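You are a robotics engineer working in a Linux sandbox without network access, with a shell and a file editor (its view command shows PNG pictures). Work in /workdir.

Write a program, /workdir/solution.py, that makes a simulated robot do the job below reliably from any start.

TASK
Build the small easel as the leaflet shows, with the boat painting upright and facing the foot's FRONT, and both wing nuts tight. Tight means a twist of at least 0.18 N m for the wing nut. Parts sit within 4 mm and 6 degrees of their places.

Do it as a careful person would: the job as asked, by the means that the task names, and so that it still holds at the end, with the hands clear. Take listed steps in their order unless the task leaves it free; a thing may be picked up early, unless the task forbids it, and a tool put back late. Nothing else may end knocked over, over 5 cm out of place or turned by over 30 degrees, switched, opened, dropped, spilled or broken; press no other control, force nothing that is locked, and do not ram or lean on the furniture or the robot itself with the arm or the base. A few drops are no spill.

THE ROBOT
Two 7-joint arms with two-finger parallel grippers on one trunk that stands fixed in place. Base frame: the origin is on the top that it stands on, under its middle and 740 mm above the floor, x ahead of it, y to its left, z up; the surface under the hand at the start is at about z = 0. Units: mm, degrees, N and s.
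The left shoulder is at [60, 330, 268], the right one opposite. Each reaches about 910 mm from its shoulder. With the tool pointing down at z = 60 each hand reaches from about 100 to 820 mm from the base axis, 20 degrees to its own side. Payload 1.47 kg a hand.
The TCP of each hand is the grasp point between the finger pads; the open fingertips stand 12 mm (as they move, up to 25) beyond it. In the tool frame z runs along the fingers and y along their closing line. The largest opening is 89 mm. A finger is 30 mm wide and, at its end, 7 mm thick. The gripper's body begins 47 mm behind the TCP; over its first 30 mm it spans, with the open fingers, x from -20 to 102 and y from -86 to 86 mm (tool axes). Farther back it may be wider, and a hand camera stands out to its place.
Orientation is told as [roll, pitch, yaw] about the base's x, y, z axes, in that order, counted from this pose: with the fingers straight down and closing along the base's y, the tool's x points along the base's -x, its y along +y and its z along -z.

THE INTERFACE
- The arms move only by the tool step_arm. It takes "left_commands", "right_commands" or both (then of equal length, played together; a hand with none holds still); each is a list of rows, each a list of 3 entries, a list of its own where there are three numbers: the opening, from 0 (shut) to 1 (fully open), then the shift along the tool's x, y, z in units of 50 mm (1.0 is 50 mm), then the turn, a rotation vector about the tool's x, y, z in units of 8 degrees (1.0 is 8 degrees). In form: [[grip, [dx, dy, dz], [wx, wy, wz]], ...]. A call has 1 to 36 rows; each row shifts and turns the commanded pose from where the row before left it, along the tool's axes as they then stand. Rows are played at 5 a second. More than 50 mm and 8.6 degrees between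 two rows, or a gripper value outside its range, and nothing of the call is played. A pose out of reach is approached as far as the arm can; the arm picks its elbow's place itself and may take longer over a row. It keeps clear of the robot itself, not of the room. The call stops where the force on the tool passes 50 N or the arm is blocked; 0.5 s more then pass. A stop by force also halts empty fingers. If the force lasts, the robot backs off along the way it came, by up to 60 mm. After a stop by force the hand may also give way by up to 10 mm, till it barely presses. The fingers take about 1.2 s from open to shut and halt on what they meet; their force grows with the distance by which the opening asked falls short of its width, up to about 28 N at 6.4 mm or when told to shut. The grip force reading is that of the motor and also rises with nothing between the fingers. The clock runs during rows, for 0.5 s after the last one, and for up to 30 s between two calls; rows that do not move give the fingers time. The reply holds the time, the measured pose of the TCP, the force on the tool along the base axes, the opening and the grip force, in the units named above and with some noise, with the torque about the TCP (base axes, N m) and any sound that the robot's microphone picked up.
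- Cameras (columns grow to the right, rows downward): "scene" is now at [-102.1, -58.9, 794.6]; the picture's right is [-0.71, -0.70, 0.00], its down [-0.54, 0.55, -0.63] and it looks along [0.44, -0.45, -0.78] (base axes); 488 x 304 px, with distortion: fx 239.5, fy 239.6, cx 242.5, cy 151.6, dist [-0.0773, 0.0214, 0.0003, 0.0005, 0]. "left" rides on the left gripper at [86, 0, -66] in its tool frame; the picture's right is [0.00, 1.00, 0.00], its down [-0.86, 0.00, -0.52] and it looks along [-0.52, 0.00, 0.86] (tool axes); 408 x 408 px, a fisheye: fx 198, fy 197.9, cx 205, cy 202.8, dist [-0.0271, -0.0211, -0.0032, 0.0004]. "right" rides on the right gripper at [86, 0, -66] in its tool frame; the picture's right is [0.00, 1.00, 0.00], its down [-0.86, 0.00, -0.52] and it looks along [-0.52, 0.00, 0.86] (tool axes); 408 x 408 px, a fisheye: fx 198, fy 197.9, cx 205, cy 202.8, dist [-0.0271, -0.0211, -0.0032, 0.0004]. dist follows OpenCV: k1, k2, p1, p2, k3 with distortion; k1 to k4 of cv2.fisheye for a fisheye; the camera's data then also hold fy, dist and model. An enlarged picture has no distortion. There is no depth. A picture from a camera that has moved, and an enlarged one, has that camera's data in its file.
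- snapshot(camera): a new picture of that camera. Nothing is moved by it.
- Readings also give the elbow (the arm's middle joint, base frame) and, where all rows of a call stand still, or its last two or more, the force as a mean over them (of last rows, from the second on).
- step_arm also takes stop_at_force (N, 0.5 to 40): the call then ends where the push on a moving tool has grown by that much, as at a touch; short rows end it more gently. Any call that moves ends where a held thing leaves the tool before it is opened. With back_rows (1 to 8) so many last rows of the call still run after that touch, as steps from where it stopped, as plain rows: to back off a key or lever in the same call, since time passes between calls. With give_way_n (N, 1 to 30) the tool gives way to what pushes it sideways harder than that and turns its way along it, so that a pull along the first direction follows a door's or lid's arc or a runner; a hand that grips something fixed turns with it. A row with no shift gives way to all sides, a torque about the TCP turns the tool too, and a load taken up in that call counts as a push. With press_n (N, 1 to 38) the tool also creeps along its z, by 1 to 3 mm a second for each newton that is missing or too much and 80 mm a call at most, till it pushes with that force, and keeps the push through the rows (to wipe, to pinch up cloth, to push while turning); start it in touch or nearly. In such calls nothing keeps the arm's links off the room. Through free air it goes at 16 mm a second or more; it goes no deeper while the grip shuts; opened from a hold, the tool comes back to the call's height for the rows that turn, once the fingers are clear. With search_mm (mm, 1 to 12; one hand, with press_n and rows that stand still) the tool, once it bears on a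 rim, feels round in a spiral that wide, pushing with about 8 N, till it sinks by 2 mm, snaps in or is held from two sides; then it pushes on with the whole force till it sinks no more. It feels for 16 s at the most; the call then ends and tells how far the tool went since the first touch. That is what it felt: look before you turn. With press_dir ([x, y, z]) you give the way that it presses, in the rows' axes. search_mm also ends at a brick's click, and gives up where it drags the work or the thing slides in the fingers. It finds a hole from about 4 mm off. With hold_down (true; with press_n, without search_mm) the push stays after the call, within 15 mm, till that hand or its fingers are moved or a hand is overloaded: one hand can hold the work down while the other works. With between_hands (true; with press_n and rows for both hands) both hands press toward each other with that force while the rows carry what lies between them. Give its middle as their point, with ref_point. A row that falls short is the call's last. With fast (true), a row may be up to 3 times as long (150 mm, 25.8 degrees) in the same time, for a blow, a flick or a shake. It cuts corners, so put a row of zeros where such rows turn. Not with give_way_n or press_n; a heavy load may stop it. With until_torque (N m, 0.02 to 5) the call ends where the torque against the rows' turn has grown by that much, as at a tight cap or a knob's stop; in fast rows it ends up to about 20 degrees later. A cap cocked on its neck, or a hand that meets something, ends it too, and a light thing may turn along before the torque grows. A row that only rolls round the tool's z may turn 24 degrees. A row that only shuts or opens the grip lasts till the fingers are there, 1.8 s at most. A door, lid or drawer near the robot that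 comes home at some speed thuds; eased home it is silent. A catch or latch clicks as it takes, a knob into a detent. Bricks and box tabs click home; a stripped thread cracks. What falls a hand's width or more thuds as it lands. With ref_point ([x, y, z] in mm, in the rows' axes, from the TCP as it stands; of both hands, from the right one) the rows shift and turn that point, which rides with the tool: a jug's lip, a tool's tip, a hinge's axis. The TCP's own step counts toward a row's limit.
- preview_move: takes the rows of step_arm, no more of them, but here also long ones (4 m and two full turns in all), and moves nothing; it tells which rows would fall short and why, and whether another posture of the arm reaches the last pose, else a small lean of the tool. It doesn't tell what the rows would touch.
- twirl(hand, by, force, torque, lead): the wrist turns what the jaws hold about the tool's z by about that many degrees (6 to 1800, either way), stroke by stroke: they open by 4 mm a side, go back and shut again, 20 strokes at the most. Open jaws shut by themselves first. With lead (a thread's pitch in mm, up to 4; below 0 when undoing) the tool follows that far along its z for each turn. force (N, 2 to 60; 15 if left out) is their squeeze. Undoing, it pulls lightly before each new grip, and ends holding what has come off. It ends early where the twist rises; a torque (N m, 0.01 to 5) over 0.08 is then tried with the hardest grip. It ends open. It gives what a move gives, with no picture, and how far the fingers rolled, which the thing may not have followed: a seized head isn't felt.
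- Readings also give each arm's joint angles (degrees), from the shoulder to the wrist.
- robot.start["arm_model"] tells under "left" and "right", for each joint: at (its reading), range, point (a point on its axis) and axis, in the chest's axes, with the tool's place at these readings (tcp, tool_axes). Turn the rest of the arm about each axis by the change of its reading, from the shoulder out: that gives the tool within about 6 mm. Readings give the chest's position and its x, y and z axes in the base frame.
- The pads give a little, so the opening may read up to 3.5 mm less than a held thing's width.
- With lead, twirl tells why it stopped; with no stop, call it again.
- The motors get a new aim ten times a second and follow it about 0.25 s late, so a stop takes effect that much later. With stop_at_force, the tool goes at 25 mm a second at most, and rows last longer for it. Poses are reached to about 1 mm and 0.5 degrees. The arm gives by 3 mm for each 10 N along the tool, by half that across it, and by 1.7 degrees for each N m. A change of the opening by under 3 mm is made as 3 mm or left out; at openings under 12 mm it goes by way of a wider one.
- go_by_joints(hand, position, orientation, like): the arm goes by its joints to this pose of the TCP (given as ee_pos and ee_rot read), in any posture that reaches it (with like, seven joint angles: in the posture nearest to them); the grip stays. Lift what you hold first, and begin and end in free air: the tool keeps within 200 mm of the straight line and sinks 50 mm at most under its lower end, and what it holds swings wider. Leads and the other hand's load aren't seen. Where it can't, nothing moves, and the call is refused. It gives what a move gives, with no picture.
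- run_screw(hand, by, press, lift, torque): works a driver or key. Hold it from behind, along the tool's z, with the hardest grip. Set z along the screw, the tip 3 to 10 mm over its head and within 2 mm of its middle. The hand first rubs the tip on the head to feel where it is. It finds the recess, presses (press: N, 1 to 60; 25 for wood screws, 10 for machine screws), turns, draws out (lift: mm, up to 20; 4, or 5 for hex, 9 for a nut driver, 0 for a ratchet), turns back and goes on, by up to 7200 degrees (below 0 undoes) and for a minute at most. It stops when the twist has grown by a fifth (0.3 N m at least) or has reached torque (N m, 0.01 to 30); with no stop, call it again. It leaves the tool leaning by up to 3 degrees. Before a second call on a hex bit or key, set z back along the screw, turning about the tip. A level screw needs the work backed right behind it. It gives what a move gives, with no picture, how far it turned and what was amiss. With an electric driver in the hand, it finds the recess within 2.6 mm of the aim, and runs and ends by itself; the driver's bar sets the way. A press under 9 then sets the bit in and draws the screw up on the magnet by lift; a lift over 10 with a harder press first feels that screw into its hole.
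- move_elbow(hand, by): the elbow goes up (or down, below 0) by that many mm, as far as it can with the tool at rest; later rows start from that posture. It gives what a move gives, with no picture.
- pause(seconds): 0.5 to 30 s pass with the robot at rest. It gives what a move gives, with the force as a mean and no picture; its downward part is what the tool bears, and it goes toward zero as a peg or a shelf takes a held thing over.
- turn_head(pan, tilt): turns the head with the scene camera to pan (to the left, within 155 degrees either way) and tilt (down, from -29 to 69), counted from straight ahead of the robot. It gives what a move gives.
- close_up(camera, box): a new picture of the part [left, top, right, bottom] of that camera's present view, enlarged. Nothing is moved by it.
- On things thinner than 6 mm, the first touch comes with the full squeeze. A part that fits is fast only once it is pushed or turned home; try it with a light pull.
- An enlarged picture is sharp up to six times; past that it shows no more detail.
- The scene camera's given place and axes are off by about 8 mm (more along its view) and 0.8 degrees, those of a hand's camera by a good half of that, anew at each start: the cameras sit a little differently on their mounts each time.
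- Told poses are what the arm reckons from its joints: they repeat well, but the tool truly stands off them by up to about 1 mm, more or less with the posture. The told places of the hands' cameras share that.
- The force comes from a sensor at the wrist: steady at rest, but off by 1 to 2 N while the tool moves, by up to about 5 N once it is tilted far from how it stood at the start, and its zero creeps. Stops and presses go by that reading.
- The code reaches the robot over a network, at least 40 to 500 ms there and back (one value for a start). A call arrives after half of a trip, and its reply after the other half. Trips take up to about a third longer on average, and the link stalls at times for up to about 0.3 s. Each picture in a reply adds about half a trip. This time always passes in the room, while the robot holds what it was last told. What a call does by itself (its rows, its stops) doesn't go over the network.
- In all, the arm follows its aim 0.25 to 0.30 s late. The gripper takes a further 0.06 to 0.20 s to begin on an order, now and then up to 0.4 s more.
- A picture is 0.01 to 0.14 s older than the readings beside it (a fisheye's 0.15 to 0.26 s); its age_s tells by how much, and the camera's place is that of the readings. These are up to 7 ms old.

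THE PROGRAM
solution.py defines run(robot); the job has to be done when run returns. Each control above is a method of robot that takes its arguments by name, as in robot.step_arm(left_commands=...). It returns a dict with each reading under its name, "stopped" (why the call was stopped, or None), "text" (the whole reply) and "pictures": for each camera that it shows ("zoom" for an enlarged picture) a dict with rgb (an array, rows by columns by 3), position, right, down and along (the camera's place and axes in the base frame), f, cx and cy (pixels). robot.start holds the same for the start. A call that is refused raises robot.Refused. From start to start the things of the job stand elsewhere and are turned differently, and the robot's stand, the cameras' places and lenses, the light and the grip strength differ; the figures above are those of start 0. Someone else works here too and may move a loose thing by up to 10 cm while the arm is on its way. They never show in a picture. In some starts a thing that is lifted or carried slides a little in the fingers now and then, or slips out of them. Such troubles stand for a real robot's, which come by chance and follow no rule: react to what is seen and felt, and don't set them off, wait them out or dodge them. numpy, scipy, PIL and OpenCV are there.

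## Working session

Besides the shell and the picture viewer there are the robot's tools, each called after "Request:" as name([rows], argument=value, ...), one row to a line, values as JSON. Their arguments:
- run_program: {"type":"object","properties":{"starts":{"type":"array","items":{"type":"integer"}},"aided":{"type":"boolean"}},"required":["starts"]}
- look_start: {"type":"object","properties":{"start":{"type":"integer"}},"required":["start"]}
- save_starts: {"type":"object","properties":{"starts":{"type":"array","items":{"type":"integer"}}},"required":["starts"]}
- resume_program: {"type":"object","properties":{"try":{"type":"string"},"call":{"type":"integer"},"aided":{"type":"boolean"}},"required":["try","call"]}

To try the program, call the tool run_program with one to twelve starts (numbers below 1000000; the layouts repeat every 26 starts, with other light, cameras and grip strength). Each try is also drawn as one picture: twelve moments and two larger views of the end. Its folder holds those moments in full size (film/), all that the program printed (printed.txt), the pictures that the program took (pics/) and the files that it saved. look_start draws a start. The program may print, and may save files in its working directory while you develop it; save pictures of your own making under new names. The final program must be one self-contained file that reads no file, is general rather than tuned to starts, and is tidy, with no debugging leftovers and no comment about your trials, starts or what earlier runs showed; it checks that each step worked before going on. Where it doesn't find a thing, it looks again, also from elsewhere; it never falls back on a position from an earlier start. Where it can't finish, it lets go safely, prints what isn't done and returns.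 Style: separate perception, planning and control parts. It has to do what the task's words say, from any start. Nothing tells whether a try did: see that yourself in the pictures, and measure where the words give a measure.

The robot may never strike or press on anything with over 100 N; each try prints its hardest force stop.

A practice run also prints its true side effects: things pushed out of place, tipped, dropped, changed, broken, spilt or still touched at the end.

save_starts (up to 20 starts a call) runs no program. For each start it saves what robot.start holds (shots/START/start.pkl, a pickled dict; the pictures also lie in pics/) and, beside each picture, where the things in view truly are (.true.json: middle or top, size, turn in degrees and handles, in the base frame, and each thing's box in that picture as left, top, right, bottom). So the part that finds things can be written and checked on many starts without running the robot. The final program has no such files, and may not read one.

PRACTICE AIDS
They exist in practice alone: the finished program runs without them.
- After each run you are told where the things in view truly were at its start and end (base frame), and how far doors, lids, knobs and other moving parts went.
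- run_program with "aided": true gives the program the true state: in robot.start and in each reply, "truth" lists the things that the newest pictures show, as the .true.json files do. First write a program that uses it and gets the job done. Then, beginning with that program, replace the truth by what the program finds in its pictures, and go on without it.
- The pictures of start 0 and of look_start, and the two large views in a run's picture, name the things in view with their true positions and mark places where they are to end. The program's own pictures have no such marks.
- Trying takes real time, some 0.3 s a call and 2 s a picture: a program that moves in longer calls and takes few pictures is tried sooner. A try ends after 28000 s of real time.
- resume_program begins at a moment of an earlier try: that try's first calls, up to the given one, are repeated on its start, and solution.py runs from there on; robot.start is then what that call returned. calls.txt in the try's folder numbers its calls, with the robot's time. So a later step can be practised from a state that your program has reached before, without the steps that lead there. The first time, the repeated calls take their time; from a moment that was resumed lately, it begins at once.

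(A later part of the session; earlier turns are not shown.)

View /workdir/dev/m.png

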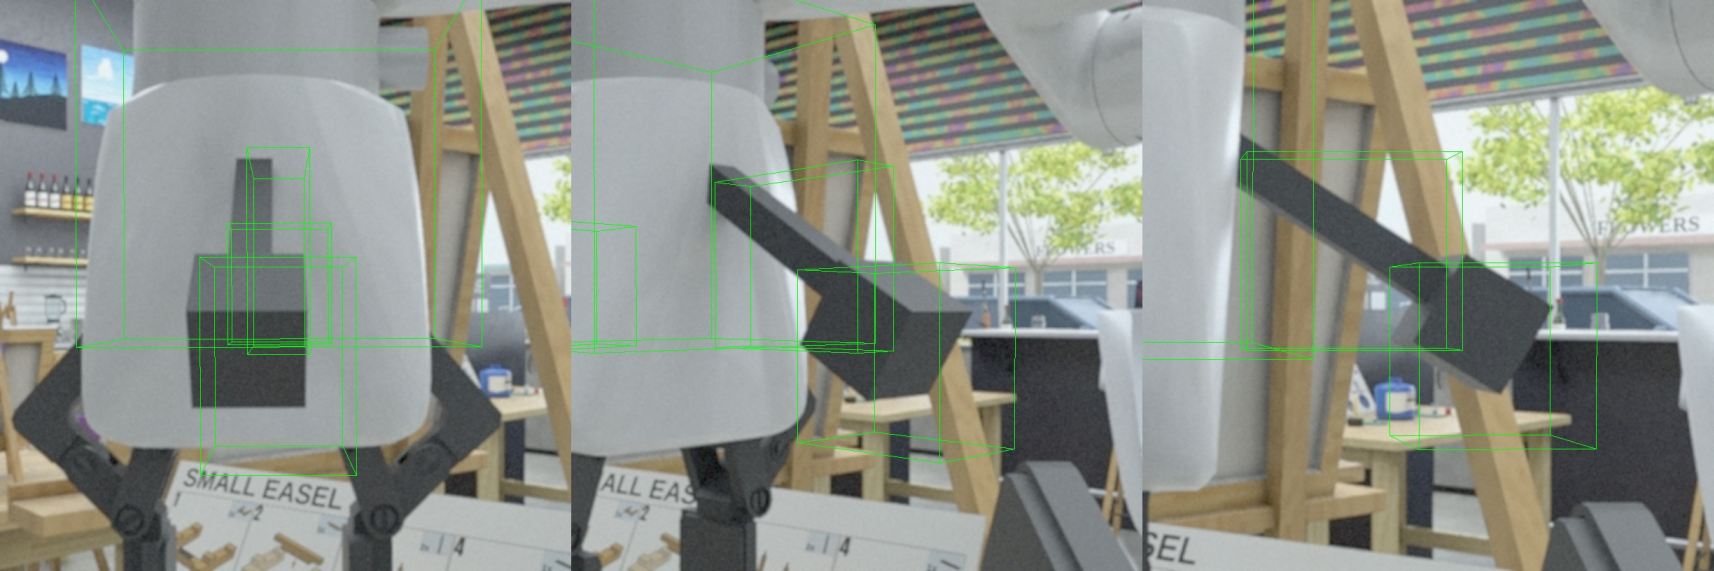

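```bash
cd /workdir/dev; ls -la . src; wc -l src/*; cat build.py ed.py x4.py aid.py
```

```text
.:
total 5088
drwxr-xr-x 3 agent agent    4096 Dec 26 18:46 .
drwxr-xr-x 7 agent agent    4096 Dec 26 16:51 ..
-rw-r--r-- 1 agent agent    4646 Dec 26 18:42 aid.py
-rw-r--r-- 1 agent agent    3227 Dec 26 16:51 base.py
-rw-r--r-- 1 agent agent     927 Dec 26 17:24 build.py
-rw-r--r-- 1 agent agent    1729 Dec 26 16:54 d2.py
-rw-r--r-- 1 agent agent     880 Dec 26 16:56 d3.py
-rw-r--r-- 1 agent agent    1993 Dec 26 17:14 d4.py
-rw-r--r-- 1 agent agent    4918 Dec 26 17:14 dims.py
-rw-r--r-- 1 agent agent     464 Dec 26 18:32 ed.py
-rw-r--r-- 1 agent agent     646 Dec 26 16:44 kin0.py
-rw-r--r-- 1 agent agent  428641 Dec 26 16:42 lay.png
-rw-r--r-- 1 agent agent    1938 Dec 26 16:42 layouts.py
-rw-r--r-- 1 agent agent    2506 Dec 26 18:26 lib.py
-rw-r--r-- 1 agent agent     482 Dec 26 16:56 lib0.py
-rw-r--r-- 1 agent agent 1385322 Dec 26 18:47 m.png
-rw-r--r-- 1 agent agent 3237249 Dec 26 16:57 m2.png
-rw-r--r-- 1 agent agent    1546 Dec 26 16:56 models0.py
-rw-r--r-- 1 agent agent     609 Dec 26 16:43 mont.py
-rw-r--r-- 1 agent agent    1131 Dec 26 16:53 o2.py
-rw-r--r-- 1 agent agent    1351 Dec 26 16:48 ortho.py
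-rw-r--r-- 1 agent agent   10628 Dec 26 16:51 pre.py
drwxr-xr-x 2 agent agent    4096 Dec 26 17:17 src
-rw-r--r-- 1 agent agent    1326 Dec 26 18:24 t.py
-rw-r--r-- 1 agent agent     891 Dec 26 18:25 t2.py
-rw-r--r-- 1 agent agent     617 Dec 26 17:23 tb.py
-rw-r--r-- 1 agent agent     494 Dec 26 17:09 tgap.py
-rw-r--r-- 1 agent agent     677 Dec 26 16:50 tk.py
-rw-r--r-- 1 agent agent    1908 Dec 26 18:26 tplan.py
-rw-r--r-- 1 agent agent     862 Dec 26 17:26 tr.py
-rw-r--r-- 1 agent agent     796 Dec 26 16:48 util.py
-rw-r--r-- 1 agent agent    3110 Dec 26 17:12 x1.py
-rw-r--r-- 1 agent agent     975 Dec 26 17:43 x2.py
-rw-r--r-- 1 agent agent     623 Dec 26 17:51 x3.py
-rw-r--r-- 1 agent agent     213 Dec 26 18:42 x4.py
-rw-r--r-- 1 agent agent    1231 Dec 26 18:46 x5.py

src:
total 120
drwxr-xr-x 2 agent agent  4096 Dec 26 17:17 .
drwxr-xr-x 3 agent agent  4096 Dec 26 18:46 ..
-rw-r--r-- 1 agent agent  2441 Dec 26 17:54 a_geometry.py
-rw-r--r-- 1 agent agent  8394 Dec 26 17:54 b_shapes.py
-rw-r--r-- 1 agent agent 12946 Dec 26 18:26 c_catalogue.py
-rw-r--r-- 1 agent agent 12298 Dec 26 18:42 d_vision.py
-rw-r--r-- 1 agent agent  5064 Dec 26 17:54 f_kinematics.py
-rw-r--r-- 1 agent agent 24838 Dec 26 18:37 g_planning.py
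-rw-r--r-- 1 agent agent  5683 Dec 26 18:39 h_control.py
-rw-r--r-- 1 agent agent  9795 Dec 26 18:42 i_worker.py
-rw-r--r-- 1 agent agent  5759 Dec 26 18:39 j_job.py
   91 src/a_geometry.py
  172 src/b_shapes.py
  269 src/c_catalogue.py
  239 src/d_vision.py
   93 src/f_kinematics.py
  450 src/g_planning.py
  135 src/h_control.py
  209 src/i_worker.py
  113 src/j_job.py
 1771 total
import sys,glob,re
# build.py [extra files...]: dev build;  build.py final: without DEV lines
final=sys.argv[1:]==['final']
s=''.join(open(f).read() for f in sorted(glob.glob('/workdir/dev/src/*.py')))
if final: s=''.join(l for l in s.splitlines(True) if not l.rstrip().endswith('# DEV'))
else:
    s+=open('/workdir/dev/aid.py').read()
    if '@' in sys.argv:
        import pickle,base64
        i=sys.argv.index('@'); run,call=sys.argv[i+1],int(sys.argv[i+2]); del sys.argv[i:]
        f=open(glob.glob(f'/workdir/runs/{run}_*/ck.pkl')[0],'rb'); best=None
        while f.peek(1):
            c,d=pickle.load(f)
            if c<=call: best=(c,d)
        print('checkpoint',best[0]); s+='RESUME=%r\n'%base64.b64encode(pickle.dumps((call,best[1]))).decode()
    for f in sys.argv[1:]: s+='\n'+open('/workdir/dev/'+f).read()
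open('/workdir/solution.py','w').write(s); compile(s,'s','exec'); print(len(s.splitlines()),'lines')
def sub(f,a,b,n=1):
    f='/workdir/dev/'+f; s=open(f).read(); assert a in s,(f,a); open(f,'w').write(s.replace(a,b,n))
def cut(f,a,b,new):
    f='/workdir/dev/'+f; s=open(f).read(); i=s.index(a); j=s.index(b,i) if b else len(s); open(f,'w').write(s[:i]+new+s[j:])
A,B,C,D,E,F,G,H,I,J='src/a_geometry.py src/b_shapes.py src/c_catalogue.py src/d_vision.py src/e_search.py src/f_kinematics.py src/g_planning.py src/h_control.py src/i_worker.py src/j_job.py'.split()
DUMP=True
def run(robot):
    b=aided_setup(robot); a=b.arm
    if not RESUME: b.calibrate(); b.prepare()
    for kind in b.scene.steps_left():
        if kind is NUT: break
        b.build_in(kind); note("done")

NAMES={'canvas clamp':CLAMP,'canvas holder':HOLDER,'dipper cup':CUP,'easel foot':FOOT,'easel ledge':LEDGE,'easel upright':UPRIGHT,'head rail':HEAD_RAIL,'leaflet':LEAFLET,'notched back rail':RAIL,'small boat painting':PAINTING,'wing nut':NUT}
def things_of(tr):
    out=[]
    for t in tr:
        k=NAMES.get(t['name'])
        if k is None: continue
        x,y,z=t['centre']
        if k is LEAFLET: out.append(Thing(k,shift(x,y)@turn(Z,t['yaw']),5)); continue
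        T=k.resting(x,y,t['yaw'],1 if (k is NUT and t['tilt']>45) else 0)
        if k is PAINTING: T=raised(T,8)
        out.append(Thing(k,T,1.5))
    return out
np.set_printoptions(precision=2,suppress=True,linewidth=170)
_n=[0]
def draw(view,items,k=1.5,others=()):
    im=cv2.resize(view.rgb,None,fx=k,fy=k,interpolation=cv2.INTER_CUBIC)
    for sh,T in items:
        sc=EdgeScan(view,sh,T,T,2,others)
        if sc.count:
            for p,o in zip(sc.pixels,sc.outline): cv2.circle(im,tuple(np.round((p*k+(k-1)/2)*8).astype(int)),7,(0,255,0) if o else (0,128,255),-1,cv2.LINE_AA,3)
    return im
KINDS=[FOOT,RAIL,UPRIGHT,LEDGE,PAINTING,CLAMP,HEAD_RAIL,NUT,CUP,HOLDER,LEAFLET]
DUMP=False; RESUME=None; _B=[None]; _calls=[0]
class Spy:
    def __init__(s,r): s._r=r; s.start=r.start; s.Refused=r.Refused
    def __getattr__(s,k):
        f=getattr(s._r,k)
        def g(**a):
            try: return f(**a)
            finally: _calls[0]+=1
        return g
def checkpoint():
    import pickle
    b=_B[0]
    if b is None: return
    d=dict(things=[(KINDS.index(t.kind),t.pose,t.doubt,None if t.place is None else [i for i,P in enumerate(t.kind.places) if P is t.place][0]) for t in b.scene],
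      mount=b.arm.mount,grip=b.arm.grip,held=None if b.held is None else b.scene.index(b.held),hold=None if b.hold is None else vars(b.hold),
      extra={k:v for k,v in vars(b).items() if isinstance(v,(np.ndarray,float,int))},table=getattr(b.planner,'table',None),lens={k:v for k,v in b.arm.lens.picture.items() if k!='rgb'})
    with open('ck.pkl','ab') as f: pickle.dump((_calls[0],d),f)
def restore(robot,d):
    robot.start['pictures']={'right':dict(d['lens'],rgb=np.zeros((408,408,3),np.uint8)),'left':dict(d['lens'],rgb=np.zeros((408,408,3),np.uint8))}
    b=Builder(robot); _B[0]=b
    b.scene+=[Thing(KINDS[k],T,dd,None if p is None else KINDS[k].places[p]) for k,T,dd,p in d['things']]
    b.arm.mount,b.arm.grip=d['mount'],d['grip']; vars(b).update(d['extra'])
    if d['table'] is not None: b.planner.table=d['table']
    if d['held'] is not None: b.held,b.hold=b.scene[d['held']],Grasp(**d['hold'])
    return b
def note(tag,*a):
    checkpoint(); print(f'[{_calls[0]}]',end=' ')
    if len(a)>1 and isinstance(a[1],Fit):
        th,fit,views=a[:3]; P=a[3] if len(a)>3 else pose(th.middle); sh=a[4] if len(a)>4 else th.kind.shape
        _n[0]+=1
        print(f'{tag}#{_n[0]}',th.kind.name,'sup %.2f n %d'%(fit.support,fit.points),pose_twist(inverse(P)@fit.pose@inverse(th.pose)@P),flush=True)
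        if tag in('hold','SLID') and DUMP:
            for t in _B[0].arm.readings.get('truth',[]):
                if NAMES.get(t['name']) is th.kind and np.linalg.norm(t['centre']-th.middle)<20: print('    truth-fit',(t['centre']-apply(fit.pose,th.kind.shape.middle))@P[:3,:3])
        if DUMP:
            import pickle; pickle.dump(dict(kind=KINDS.index(th.kind),guess=th.pose,fit=fit.pose,pivot=P,views=[(v.picture,v.mount,v.blockers[0][1] if v.blockers else None) for v in views],opening=_B[0].arm.opening),open(f'n{_n[0]:03d}_{tag}.pkl','wb'))
        ims=[draw(v,[(sh,fit.pose)]) for v in views[:4]]
        if ims: cv2.imwrite(f'n{_n[0]:03d}_{tag}.jpg',np.hstack(ims)[:,:,::-1])
    else: print(tag,*[round(float(x),2) if isinstance(x,(float,np.floating)) else x for x in a],flush=True)
def aided_setup(robot):
    """both arms up, left parked, things from the truth"""
    robot=Spy(robot)
    if RESUME:
        import pickle,base64; _calls[0],d=pickle.loads(base64.b64decode(RESUME)); return restore(robot,d)
    b=_B[0]=Builder(robot); L=Arm(robot,'left'); tr={}
    def add(r):
        for t in r.get('truth',[]): tr[(t['name'],round(t['centre'][0]/10),round(t['centre'][1]/10))]=t
    add(robot.start)
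    L.glide(raised(L.tool,50)); L.swing(L.chain.postures(pose((280,480,380),TOOL_DOWN)@turn(Z,180))[0][0,0])
    b.arm.readings=L.readings; b.arm.glide(raised(b.arm.tool,50))
    b.arm.swing(b.arm.chain.postures(pose((400,-250,380),TOOL_DOWN)@turn(Z,180))[0][0,0])
    add(robot.snapshot(camera='right')); add(robot.snapshot(camera='scene')); add(robot.snapshot(camera='left'))
    b.scene+=things_of(tr.values()); print(len(b.scene),'things')
    return b
```

```bash
cd /workdir/dev; cat src/a_*.py src/b_*.py
```

```text
import functools
import itertools
from dataclasses import dataclass, field, replace

import cv2
import numpy as np
from scipy.optimize import least_squares
from scipy.sparse.csgraph import dijkstra
from scipy.spatial import ConvexHull
from scipy.spatial.transform import Rotation

# ======================================================================================
# Geometry. Poses are 4 x 4 matrices; lengths are in mm and angles in degrees.
# ======================================================================================

X, Y, Z = np.eye(3)
TOOL_DOWN = np.diag([-1.0, 1.0, -1.0])


def unit(v):
    v = np.asarray(v, float)
    return v / (np.linalg.norm(v, axis=-1, keepdims=True) + 1e-12)


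def pose(place=(0, 0, 0), axes=None):
    T = np.eye(4)
    T[:3, 3] = place
    if axes is not None:
        T[:3, :3] = axes
    return T


def shift(x=0.0, y=0.0, z=0.0):
    return pose((x, y, z))


def turn(axis, degrees=1.0):
    return pose(axes=Rotation.from_rotvec(np.asarray(axis, float) * degrees, degrees=True).as_matrix())


def inverse(T):
    return pose(-T[:3, :3].T @ T[:3, 3], T[:3, :3].T)


def apply(T, points):
    return np.asarray(points, float) @ T[:3, :3].T + T[:3, 3]


def rotation_vector(T):
    return Rotation.from_matrix(T[:3, :3]).as_rotvec(degrees=True)


def twist_pose(twist):
    """The pose for a small motion given as three shifts and a rotation vector."""
    return pose(twist[:3], turn(twist[3:])[:3, :3])


def pose_twist(T):
    return np.r_[T[:3, 3], rotation_vector(T)]


def apart(A, B):
    """The distance and the angle between two poses."""
    return np.linalg.norm(A[:3, 3] - B[:3, 3]), np.linalg.norm(rotation_vector(inverse(A) @ B))


def between(A, B, share):
    place = A[:3, 3] + share * (B[:3, 3] - A[:3, 3])
    return pose(place, (A @ turn(rotation_vector(inverse(A) @ B), share))[:3, :3])


def bearing(v):
    return np.degrees(np.arctan2(v[1], v[0]))


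def box(x0, x1, y0, y1, z0, z1):
    return np.array([sorted((x0, x1)), sorted((y0, y1)), sorted((z0, z1))], float)


def box_corners(b):
    return np.array(list(itertools.product(*b)))


def both_sides(*boxes):
    """The boxes and their mirror images about x = 0."""
    return list(boxes) + [box(*-b[0], *b[1], *b[2]) for b in boxes]


def ring(radius, z, x=0.0, y=0.0, count=16):
    a = np.arange(count) * 2 * np.pi / count
    return np.c_[x + radius * np.cos(a), y + radius * np.sin(a), np.full(count, z)]


# ======================================================================================
# Shapes: what the things look like and how much room they take
# ======================================================================================

@dataclass
class Boxes:
    """Rounded boxes, each with a frame, half sizes and a radius by which it is swollen."""

    frames: np.ndarray
    halves: np.ndarray
    radii: np.ndarray

    @classmethod
    def of(cls, boxes, frame=np.eye(4), radius=0.0):
        boxes = np.reshape(boxes, (-1, 3, 2))
        frames = np.reshape([frame @ pose(middle) for middle in boxes.mean(2)], (-1, 4, 4))
        return cls(frames, (boxes[..., 1] - boxes[..., 0]) / 2, np.full(len(boxes), float(radius)))

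    def __add__(self, other):
        return Boxes(*(np.concatenate(pair) for pair in zip(vars(self).values(), vars(other).values())))

    def __getitem__(self, rows):
        return Boxes(*(values[rows] for values in vars(self).values()))

    def at(self, poses, swell=0.0):
        """A copy of the boxes at each of the poses."""
        poses = np.reshape(poses, (-1, 1, 4, 4))
        return Boxes((poses @ self.frames).reshape(-1, 4, 4), np.tile(self.halves, (len(poses), 1)),
                     np.tile(self.radii + swell, len(poses)))

    def gaps(self, other, horizon=40.0):
        """For each box the least distance to any of the others, by the test of separating axes."""
        offsets = np.einsum('mnk,nkj->mnj', self.frames[:, None, :3, 3] - other.frames[:, :3, 3], other.frames[:, :3, :3])
        rough = np.linalg.norm(np.maximum(np.abs(offsets) - other.halves, 0), axis=2) - other.radii
        mine, theirs = np.nonzero(rough < horizon + (np.linalg.norm(self.halves, axis=1) + self.radii)[:, None])
        a, b, t = other.halves[theirs], self.halves[mine], offsets[mine, theirs]
        R = other.frames[theirs, :3, :3].transpose(0, 2, 1) @ self.frames[mine, :3, :3]
        size = np.abs(R)
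        by_first = np.abs(t) - a - np.einsum('kij,kj->ki', size, b)
        by_second = np.abs(np.einsum('ki,kij->kj', t, R)) - b - np.einsum('ki,kij->kj', a, size)
        u, v = [1, 2, 0], [2, 0, 1]
        by_edges = (np.abs(t[:, v, None] * R[:, u] - t[:, u, None] * R[:, v])
                    - a[:, u, None] * size[:, v] - a[:, v, None] * size[:, u]
                    - b[:, None, u] * size[:, :, v] - b[:, None, v] * size[:, :, u])
        by_edges = np.where(size < 0.999, by_edges / np.sqrt(np.maximum(1 - R * R, 1e-6)), -np.inf)
        found = np.c_[by_first, by_second, by_edges.reshape(-1, 9)].max(1) - self.radii[mine] - other.radii[theirs]
        least = np.full(len(self.radii), horizon)
        np.minimum.at(least, mine, found)
        return least


class Shape:
    """Convex solids, with points along their edges for matching against pictures.

    A row of `edges` holds a point, its tangent, the normals of the two faces that meet
    there, its kind, and whether it is of a warm colour, as `warm` stood when it was added.
    """

    RIDGE, GROOVE, ROUND, PRINT = range(4)

    def __init__(self, spacing=2.5, warm=True):
        self.spacing, self.warm = spacing, warm
        self.edges = np.zeros((0, 14))
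        self.solids = []
        self.planes = []
        self.boxes = Boxes.of([])

    def add_solid(self, corners, frame=np.eye(4)):
        self.boxes += Boxes.of(np.c_[np.min(corners, 0), np.max(corners, 0)], frame)
        corners = apply(frame, corners)
        self.solids.append(corners)
        self.planes.append(np.unique(ConvexHull(corners).equations.round(5), axis=0))
        return self

    def add_line(self, a, b, first, second, kind=RIDGE):
        a, b = np.asarray(a, float), np.asarray(b, float)
        length = np.linalg.norm(b - a)
        count = int(np.clip(length / self.spacing, min(length / 1.5, 6), 45))
        if length > 2.5:
            inset = min(1.5, length / 4) / length
            points = a + np.linspace(inset, 1 - inset, count)[:, None] * (b - a)
            rest = np.r_[unit(b - a), unit(first), unit(second), kind, self.warm and kind != self.PRINT]
            self.edges = np.vstack([self.edges, np.c_[points, np.tile(rest, (count, 1))]])
        return self

    def add_blocks(self, blocks, holes=()):
        """The union of the boxes in `blocks`, less the boxes in `holes`."""
        cuts = [np.unique([b[k] for b in list(blocks) + list(holes)]) for k in range(3)]
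        middles = np.stack(np.meshgrid(*[(c[1:] + c[:-1]) / 2 for c in cuts], indexing='ij'), -1)

        def within(boxes):
            return sum(((middles > b[:, 0]) & (middles < b[:, 1])).all(-1) for b in boxes) > 0

        filled = np.pad(within(blocks) & ~np.bool_(within(holes)), 1)
        for k in range(3):
            i, j = (k + 1) % 3, (k + 2) % 3
            cells = filled.transpose(i, j, k)
            for a, b in itertools.product(range(len(cuts[i])), range(len(cuts[j]))):
                around = [tuple(cells[a:a + 2, b:b + 2, c + 1].ravel()) for c in range(len(cuts[k]) - 1)]
                for quarters, run in itertools.groupby(enumerate(around), key=lambda item: item[1]):
                    if sum(quarters) % 2:
                        run = [c for c, _ in run]
                        ridge = sum(quarters) == 1
                        odd = quarters.index(ridge)
                        sign = 1 if ridge else -1
                        ends = np.zeros((2, 3))
                        ends[:, i], ends[:, j], ends[:, k] = cuts[i][a], cuts[j][b], cuts[k][[run[0], run[-1] + 1]]
                        self.add_line(*ends, np.eye(3)[i] * sign * (1 - odd // 2 * 2),
                                      np.eye(3)[j] * sign * (1 - odd % 2 * 2), self.RIDGE if ridge else self.GROOVE)
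        for b in blocks:
            self.add_solid(box_corners(b))
        return self

    def add_circle(self, radius, z, facing, outward=1, x=0.0, y=0.0):
        """The rim where a level face (facing up: 1, down: -1) meets a round wall."""
        count = int(np.clip(radius * 5, 16, 48))
        radial = ring(1, 0, count=count)
        rows = np.c_[ring(radius, z, x, y, count), np.cross(Z, radial), np.tile(Z * facing, (count, 1)),
                     radial * outward, np.tile([self.RIDGE, self.warm], (count, 1))]
        self.edges = np.vstack([self.edges, rows])
        return self

    def add_cylinder(self, radius, z0, z1, rims=(-1, 1), solid=True):
        sides = ring(1, 0, count=24)
        half = turn(Z, 7.5)
        for side in sides:
            self.add_line(side * radius + Z * z0, side * radius + Z * z1,
                          apply(half, side), apply(inverse(half), side), self.ROUND)
        for facing in rims:
            self.add_circle(radius, z1 if facing > 0 else z0, facing)
        return self.add_solid(np.vstack([ring(radius, z, count=12) for z in (z0, z1)])) if solid else self

    def add_hull(self, corners):
        hull = ConvexHull(corners)
        normals = hull.equations[:, :3]
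        for face, neighbours in enumerate(hull.neighbors):
            for k, other in enumerate(neighbours):
                if other > face and normals[face] @ normals[other] < 0.99:
                    self.add_line(*hull.points[np.delete(hull.simplices[face], k)], normals[face], normals[other])
        return self.add_solid(corners)

    def add_print(self, corners, normal):
        for a, b in zip(corners, np.roll(corners, -1, 0)):
            self.add_line(a, b, normal, normal, self.PRINT)
        return self

    def drop_edges(self, unwanted):
        self.edges = self.edges[~unwanted(*self.edges[:, :3].T)]
        return self

    @property
    def corners(self):
        return np.vstack(self.solids)

    @property
    def middle(self):
        return (self.corners.min(0) + self.corners.max(0)) / 2

    def hides(self, points, eye):
        """Which of the points lie behind a solid as seen from the eye (all in the shape's frame)."""
        hidden = np.zeros(len(points), bool)
        rays = eye - points
        for planes in self.planes:
            height = points @ planes[:, :3].T + planes[:, 3] + 0.15
            rate = rays @ planes[:, :3].T
            crossing = -height / np.where(np.abs(rate) < 1e-9, 1e-9, rate)
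            enter = np.where(rate < -1e-9, crossing, 0).max(1)
            leave = np.where(rate > -1e-9, crossing, 1).min(1)
            hidden |= enter < leave
        return hidden
```

```bash
cd /workdir/dev; cat src/c_*.py
```

```text
# ======================================================================================
# The catalogue. A part's frame is that of the built easel: x right, y back, z up.
# ======================================================================================

CAMERA = pose((86, 0, -66), np.c_[Y, unit([-0.8565, 0, -0.5162]), unit([-0.5162, 0, 0.8565])])
WIDEST = 88.8


def fingertip_depth(opening):
    """How far the fingertips stand beyond the TCP; they swing on links 55 mm long."""
    return np.sqrt(55 ** 2 - (opening / 2 - 8.9) ** 2) - 30


@functools.lru_cache(maxsize=None)
def hand_shape(opening):
    tip, pad = fingertip_depth(opening), opening / 2
    hand = Shape()
    for side in (1, -1):
        hand.add_solid(box_corners(box(-16, 16, side * pad, side * (pad + 7), tip - 48, tip)))
        hand.add_solid(box_corners(box(-16, 16, side * pad, side * (pad + 13), tip - 48, tip - 12)))
        hand.add_solid(box_corners(box(-16, 16, side * (pad + 4), side * (pad + 19), tip - 54, tip - 36)))
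        hand.add_solid(box_corners(box(-8, 8, side * (pad + 10), side * (56 + 0.35 * opening), -85, tip - 45)))
    return hand.add_solid(box_corners(box(-26, 26, -54, 54, -80, -44)))


@functools.lru_cache(maxsize=None)
def hand_boxes(opening):
    """The room that the fingers, the gripper's body, its camera and the wrist take."""
    body = [box(-38, 38, -54, 54, -180, -80), box(-62, -38, -18, 18, -120, -78),
            box(68, 108, -15, 15, -100, -58), box(30, 80, -7, 7, -126, -80)]
    return hand_shape(opening).boxes + Boxes.of(body) + Boxes.of([box(-10, 10, -10, 10, -270, -200)], radius=34)


@dataclass
class Grasp:
    """The tool's pose in the part's frame, the part's width between the pads, and how poor a hold it is."""

    tool: np.ndarray
    width: float
    cost: float
    closes: bool = True


def pinches(points, across, width, leans, depths, cost=0.0, asides=(0,)):
    """Grasps that close along `across` on each point, the better ones first in each list.

    The tool points down, but for its lean about the closing line, which raises the camera.
    The fingertips end a depth beyond the point, and their middle lies aside of it.
    """
    grasps = []
    for (a, point), (b, lean), (c, depth), (d, aside), side in itertools.product(
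            *map(enumerate, (points, leans, depths, asides)), (1, -1)):
        closing = side * unit(across)
        down = -Z if abs(closing[2]) < 0.5 else Y
        tool = pose(point, np.c_[np.cross(closing, down), closing, down]) @ turn(Y, lean)
        grasps.append(Grasp(tool @ shift(x=aside, z=depth - fingertip_depth(width)), width, cost + a + b + c + d))
    return grasps


def by_a_corner(x, y, z, width, lean, corner, cost):
    """Grasps that close along x and lean toward y or -y, with the fingertips' lower (1) or upper (-1) corner at the point."""
    return [grasp for side, sense in itertools.product((1, -1), (1, -1))
            for grasp in pinches([(x, side * y, z)], X, width, [sense * lean], [0], cost, [16 * sense * corner])
            if grasp.tool[1, 2] * side > 0]


def along_x(offsets, y, z):
    return [(x, y, z) for x in offsets]


@dataclass(eq=False)
class Kind:
    """A kind of thing."""

    name: str
    shape: Shape
    rests: list = field(default_factory=lambda: [np.eye(4)])    # turns in which it can lie, the usual one first
    twins: list = field(default_factory=lambda: [np.eye(4)])    # turns that leave it the same
    places: list = field(default_factory=list)                  # its poses in the foot's frame
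    grasps: list = field(default_factory=list)                  # for building it in
    carries: list = field(default_factory=list)                 # further grasps, for moving it on the table
    pulls: list = field(default_factory=list)                   # grasps and hooks for pulling it over the table
    travel: float = 0.0                                         # how far above its place it is free of the easel
    stand_off: float = 0.0                                      # how far in front of that it waits
    play: tuple = (0.6, 0.6)                                    # how widely to feel for its place, along tool x and y

    def waiting(self, target):
        """The pose in which it waits before it is lowered to the target."""
        return shift(z=self.travel + 22) @ target @ shift(y=-self.stand_off)

    def resting(self, x, y, yaw, rest=0):
        """The pose in which it lies on the table with its middle over (x, y)."""
        turned = turn(Z, yaw) @ self.rests[rest] @ pose(-self.shape.middle)
        return shift(x, y, -apply(turned, self.shape.corners)[:, 2].min()) @ turned


HALF_TURN = [np.eye(4), turn(Z, 180)]
ON_FACE, ON_BACK, UPSIDE_DOWN = turn(X, 90), turn(X, -90), turn(X, 180)
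SPAN, UPRIGHT_Y = 70, -5
LEANS = (0, 15, -15, 30, -30)


def make_foot():
    shape = Shape().add_blocks(
        both_sides(box(54, 86, -85, 85, 0, 28), box(54, 86, -45, -21, 28, 44)) + [box(-54, 54, -70.5, -45, 7, 28)],
        both_sides(box(61.8, 78.2, -12.2, 2.2, 6, 28), box(54, 86, 46.5, 63.5, 15.5, 28)))
    shape.add_print(np.array([[-30, -67, 28], [30, -67, 28], [30, -49, 28], [-30, -49, 28]]), Z)
    return Kind('foot', shape, pulls=[grasp for x, lean in itertools.product((-SPAN, SPAN), (20, 35, 50))
                                      for grasp in by_a_corner(x, -80, 4, 32, lean, 1, lean / 20)])


def make_rail():
    shape = Shape().add_blocks([box(-86, 86, -8, 8, 12, 26), box(-53.5, 53.5, -8, 8, 0, 12)])
    return Kind('back rail', shape, [np.eye(4), ON_FACE, UPSIDE_DOWN], HALF_TURN, [shift(0, 55, 3.5)],
                pinches(along_x((0, 20, -20), 0, 14), Y, 16, LEANS, (10, 5, 0)),
                pinches(along_x((45, -45, 70, -70), 0, 18), Y, 16, LEANS, (8,), 4), travel=28, play=(0.3, 0.45))


def make_upright():
    shape = Shape().add_blocks([box(-14, 14, -7, 7, 22, 38)])
    shape.add_hull(np.vstack([box_corners(box(-8, 8, -7, 7, 1.5, 22)), box_corners(box(-6.6, 6.6, -5.6, 5.6, 0, 1))]))
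    shape.add_hull(np.vstack([box_corners(box(-10, 10, -7, 7, 38, 210.5)), box_corners(box(-7, 7, -4, 4, 211, 214))]))
    shape.drop_edges(lambda x, y, z: np.isin(z, (22, 38)) & (np.abs(x) < 10) & (np.abs(y) < 7))
    shape.warm = False
    shape.add_cylinder(3, 214, 237.5, rims=(1,))

    def by_the_shaft(leans):
        points = [(0, 0, z) for z in (100, 120, 80, 140, 160)]
        depths = (5 - 16 * np.abs(np.cos(np.radians(leans)))) / np.abs(np.sin(np.radians(leans)))
        return sum((pinches(points, X, 20, [lean], [depth], cost) for cost, (lean, depth) in enumerate(zip(leans, depths))), [])

    return Kind('upright', shape, [ON_BACK], HALF_TURN, [shift(x, UPRIGHT_Y, 6) for x in (-SPAN, SPAN)],
                by_the_shaft((-55, -45, -65, -75, -90)), by_the_shaft((-90, 90, 110, -110, 70)), travel=22, play=(1.4, 0.7))


def make_ledge():
    shape = Shape().add_blocks([box(-135, 135, -27, 27, 0, 12)], both_sides(box(59.3, 80.7, 5.3, 20.7, 0, 12)))
    shape.add_hull(np.vstack([box_corners(box(-85, 85, -19.5, -13.5, 12, 18)), box_corners(box(-85, 85, -17, -16, 19, 21))]))
    for x in (-113, 113):
        shape.add_circle(15.5, 12, 1, -1, x, -3)
    def across(offsets, leans):
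        return [grasp for x, lean in itertools.product(offsets, leans)
                for grasp in pinches(along_x((x, -x), 0, 6), Y, 54, [lean], [4 - abs(lean) / 3.6], x / 40 + abs(lean) / 15)]

    hooks = [replace(grasp, closes=False) for x, lean in itertools.product((0, 25, -25, 50, -50), (30, 42, 54))
             for grasp in by_a_corner(x, 32 + 9 * np.tan(np.radians(lean)), 3, 66, lean, 1, lean / 20 + abs(x) / 25)]
    return Kind('ledge', shape, places=[shift(0, -18, 44)], grasps=pinches([(0, -16.5, 12.6)], Y, 6, (0,), (0,)),
                carries=across((0, 25), LEANS), pulls=hooks + across((60, 110), LEANS), travel=200)


def make_painting():
    shape = Shape(warm=False).add_blocks([box(-80, 80, -8, 8, 0, 120)])
    grasps = pinches(along_x((0, 15, -15, 30, -30), 0, 110), Y, 16, (0, -10, 10, -20, 20, -30, 30), (12, 6))
    return Kind('painting', shape, [np.eye(4), ON_BACK, ON_FACE], places=[shift(0, -21.5, 56)], grasps=grasps,
                travel=12, stand_off=28, play=(0.2, 0.9))


def make_clamp():
    shape = Shape().add_blocks([box(-95, 95, -23, 23, 8, 22), box(-40, 40, -21, -17, 0, 8), box(-40, 40, 2, 6, 0, 8)],
                               both_sides(box(59.3, 80.7, 1.3, 16.7, 8, 22)))
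    return Kind('canvas clamp', shape, [shift(), UPSIDE_DOWN], places=[shift(0, -14, 168)],
                grasps=pinches(along_x((0, 15, -15), 0, 15), Y, 46, LEANS, (10, 5)),
                carries=pinches(along_x((45, -45, 75, -75), 0, 15), Y, 46, LEANS, (7,), 4), travel=76)


def make_head_rail():
    shape = Shape().add_blocks([box(-92, 92, -12, 12, 0, 12)])
    for x in (-SPAN, SPAN):
        shape.add_circle(4, 12, 1, -1, x).add_circle(4, 0, -1, -1, x)
    return Kind('head rail', shape, [np.eye(4), ON_FACE], HALF_TURN, [shift(0, UPRIGHT_Y, 220)],
                pinches(along_x((0, 20, -20), 0, 6), Y, 24, LEANS, (4.5, 0, -4)),
                pinches(along_x((45, -45, 75, -75), 0, 6), Y, 24, LEANS, (4.5, 0), 4), travel=24)


def make_nut():
    shape = Shape(1.2).add_cylinder(8.5, 0, 10).add_circle(3.1, 10, 1, -1).add_circle(3.1, 0, -1, -1)
    wing = [(6.5, 10.2), (8, 3), (12, 3.1), (18.9, 13.3), (18.3, 21), (12.2, 21)]
    for side in (1, -1):
        shape.add_hull([(side * x, y, z) for x, z in wing for y in (-2, 2)])
    by_the_tips = [grasp for lean, z, cost in ((90, 35, 0), (80, 33, 0), (72, 32, 1), (45, 22.5, 2), (38, 21, 2))
                   for grasp in by_a_corner(0, 6, z, 37.5, lean, -1, cost)]
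    return Kind('wing nut', shape, [np.eye(4), ON_FACE], HALF_TURN, [shift(x, UPRIGHT_Y, 232) for x in (-SPAN, SPAN)],
                pinches([(0, 0, 12.7)], Y, 4, (0,), (0,)), by_the_tips, travel=12)


def make_cup():
    shape = Shape(warm=False).add_cylinder(18.5, 14, 32).add_cylinder(15, 0, 14, rims=(-1,)).add_circle(16, 32, 1, -1)
    rounds = [turn(Z, angle) for angle in range(0, 360, 20)]

    def all_round(leans, depths):
        return sum((pinches([(0, 0, 24)], apply(T, Y), 37, leans, depths) for T in rounds[:9]), [])

    return Kind('dipper cup', shape, twins=rounds, places=[shift(x, -21, 42) for x in (-113, 113)],
                grasps=all_round((-30, -40, -20, 30, 40, 55), (2, -2)), carries=all_round((0,), (10,)), travel=14)


def make_holder():
    return Kind('holder', Shape().add_blocks([box(-60, 60, -30, 30, 0, 7), box(-60, 60, 9.5, 20, 7, 29),
                                              box(-60, 60, -20, -9.5, 7, 29)]), twins=HALF_TURN)


BOARD = shift(0, -96.5, 2) @ turn(X, -30)


def make_leaflet():
    shape = Shape(warm=False).add_solid(box_corners(box(-210, 210, 0, 110, 0, 160)), BOARD)
    shape.add_solid(box_corners(box(-210, 210, 0, 45, 160, 305)), BOARD)
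    return Kind('leaflet', shape.add_solid(box_corners(box(-210, 210, 0, 97, 0, 100))))


FOOT, RAIL, UPRIGHT, LEDGE, PAINTING = make_foot(), make_rail(), make_upright(), make_ledge(), make_painting()
CLAMP, HEAD_RAIL, NUT, CUP = make_clamp(), make_head_rail(), make_nut(), make_cup()
HOLDER, LEAFLET = make_holder(), make_leaflet()
LEAFLET_STEPS = [RAIL, UPRIGHT, UPRIGHT, LEDGE, PAINTING, CLAMP, HEAD_RAIL, NUT, NUT, CUP, CUP]


@dataclass(eq=False)
class Thing:
    """A thing as last seen; `doubt` is how many mm its pose may be off, `place` where it was built in."""

    kind: Kind
    pose: np.ndarray
    doubt: float = 1.0
    place: np.ndarray = None

    @property
    def middle(self):
        return apply(self.pose, self.kind.shape.middle)


class Scene(list):
    """The things on the table."""

    def of_kind(self, kind):
        return [thing for thing in self if thing.kind is kind]

    def loose(self, kind):
        return [thing for thing in self.of_kind(kind) if thing.place is None]

    def built(self, kind):
        return [thing for thing in self.of_kind(kind) if thing.place is not None]

    @property
    def foot(self):
        return self.of_kind(FOOT)[0]

    def free_places(self, kind):
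        return [place for place in kind.places if not any(thing.place is place for thing in self)]

    def steps_left(self):
        return [kind for kind in dict.fromkeys(LEAFLET_STEPS) for _ in self.free_places(kind)]

    def with_riders(self, thing):
        """The thing and whatever moves along with it."""
        return [other for other in self if other is thing or (thing.kind is FOOT and other.place is not None)]

    def move(self, thing, T):
        motion = T @ inverse(thing.pose)
        for other in self.with_riders(thing):
            other.pose = motion @ other.pose

    def copy(self):
        return Scene(replace(thing) for thing in self)

    def around(self, *things):
        """The (shape, pose) pairs of all but these things."""
        return [(other.kind.shape, other.pose) for other in self if other not in things]
```

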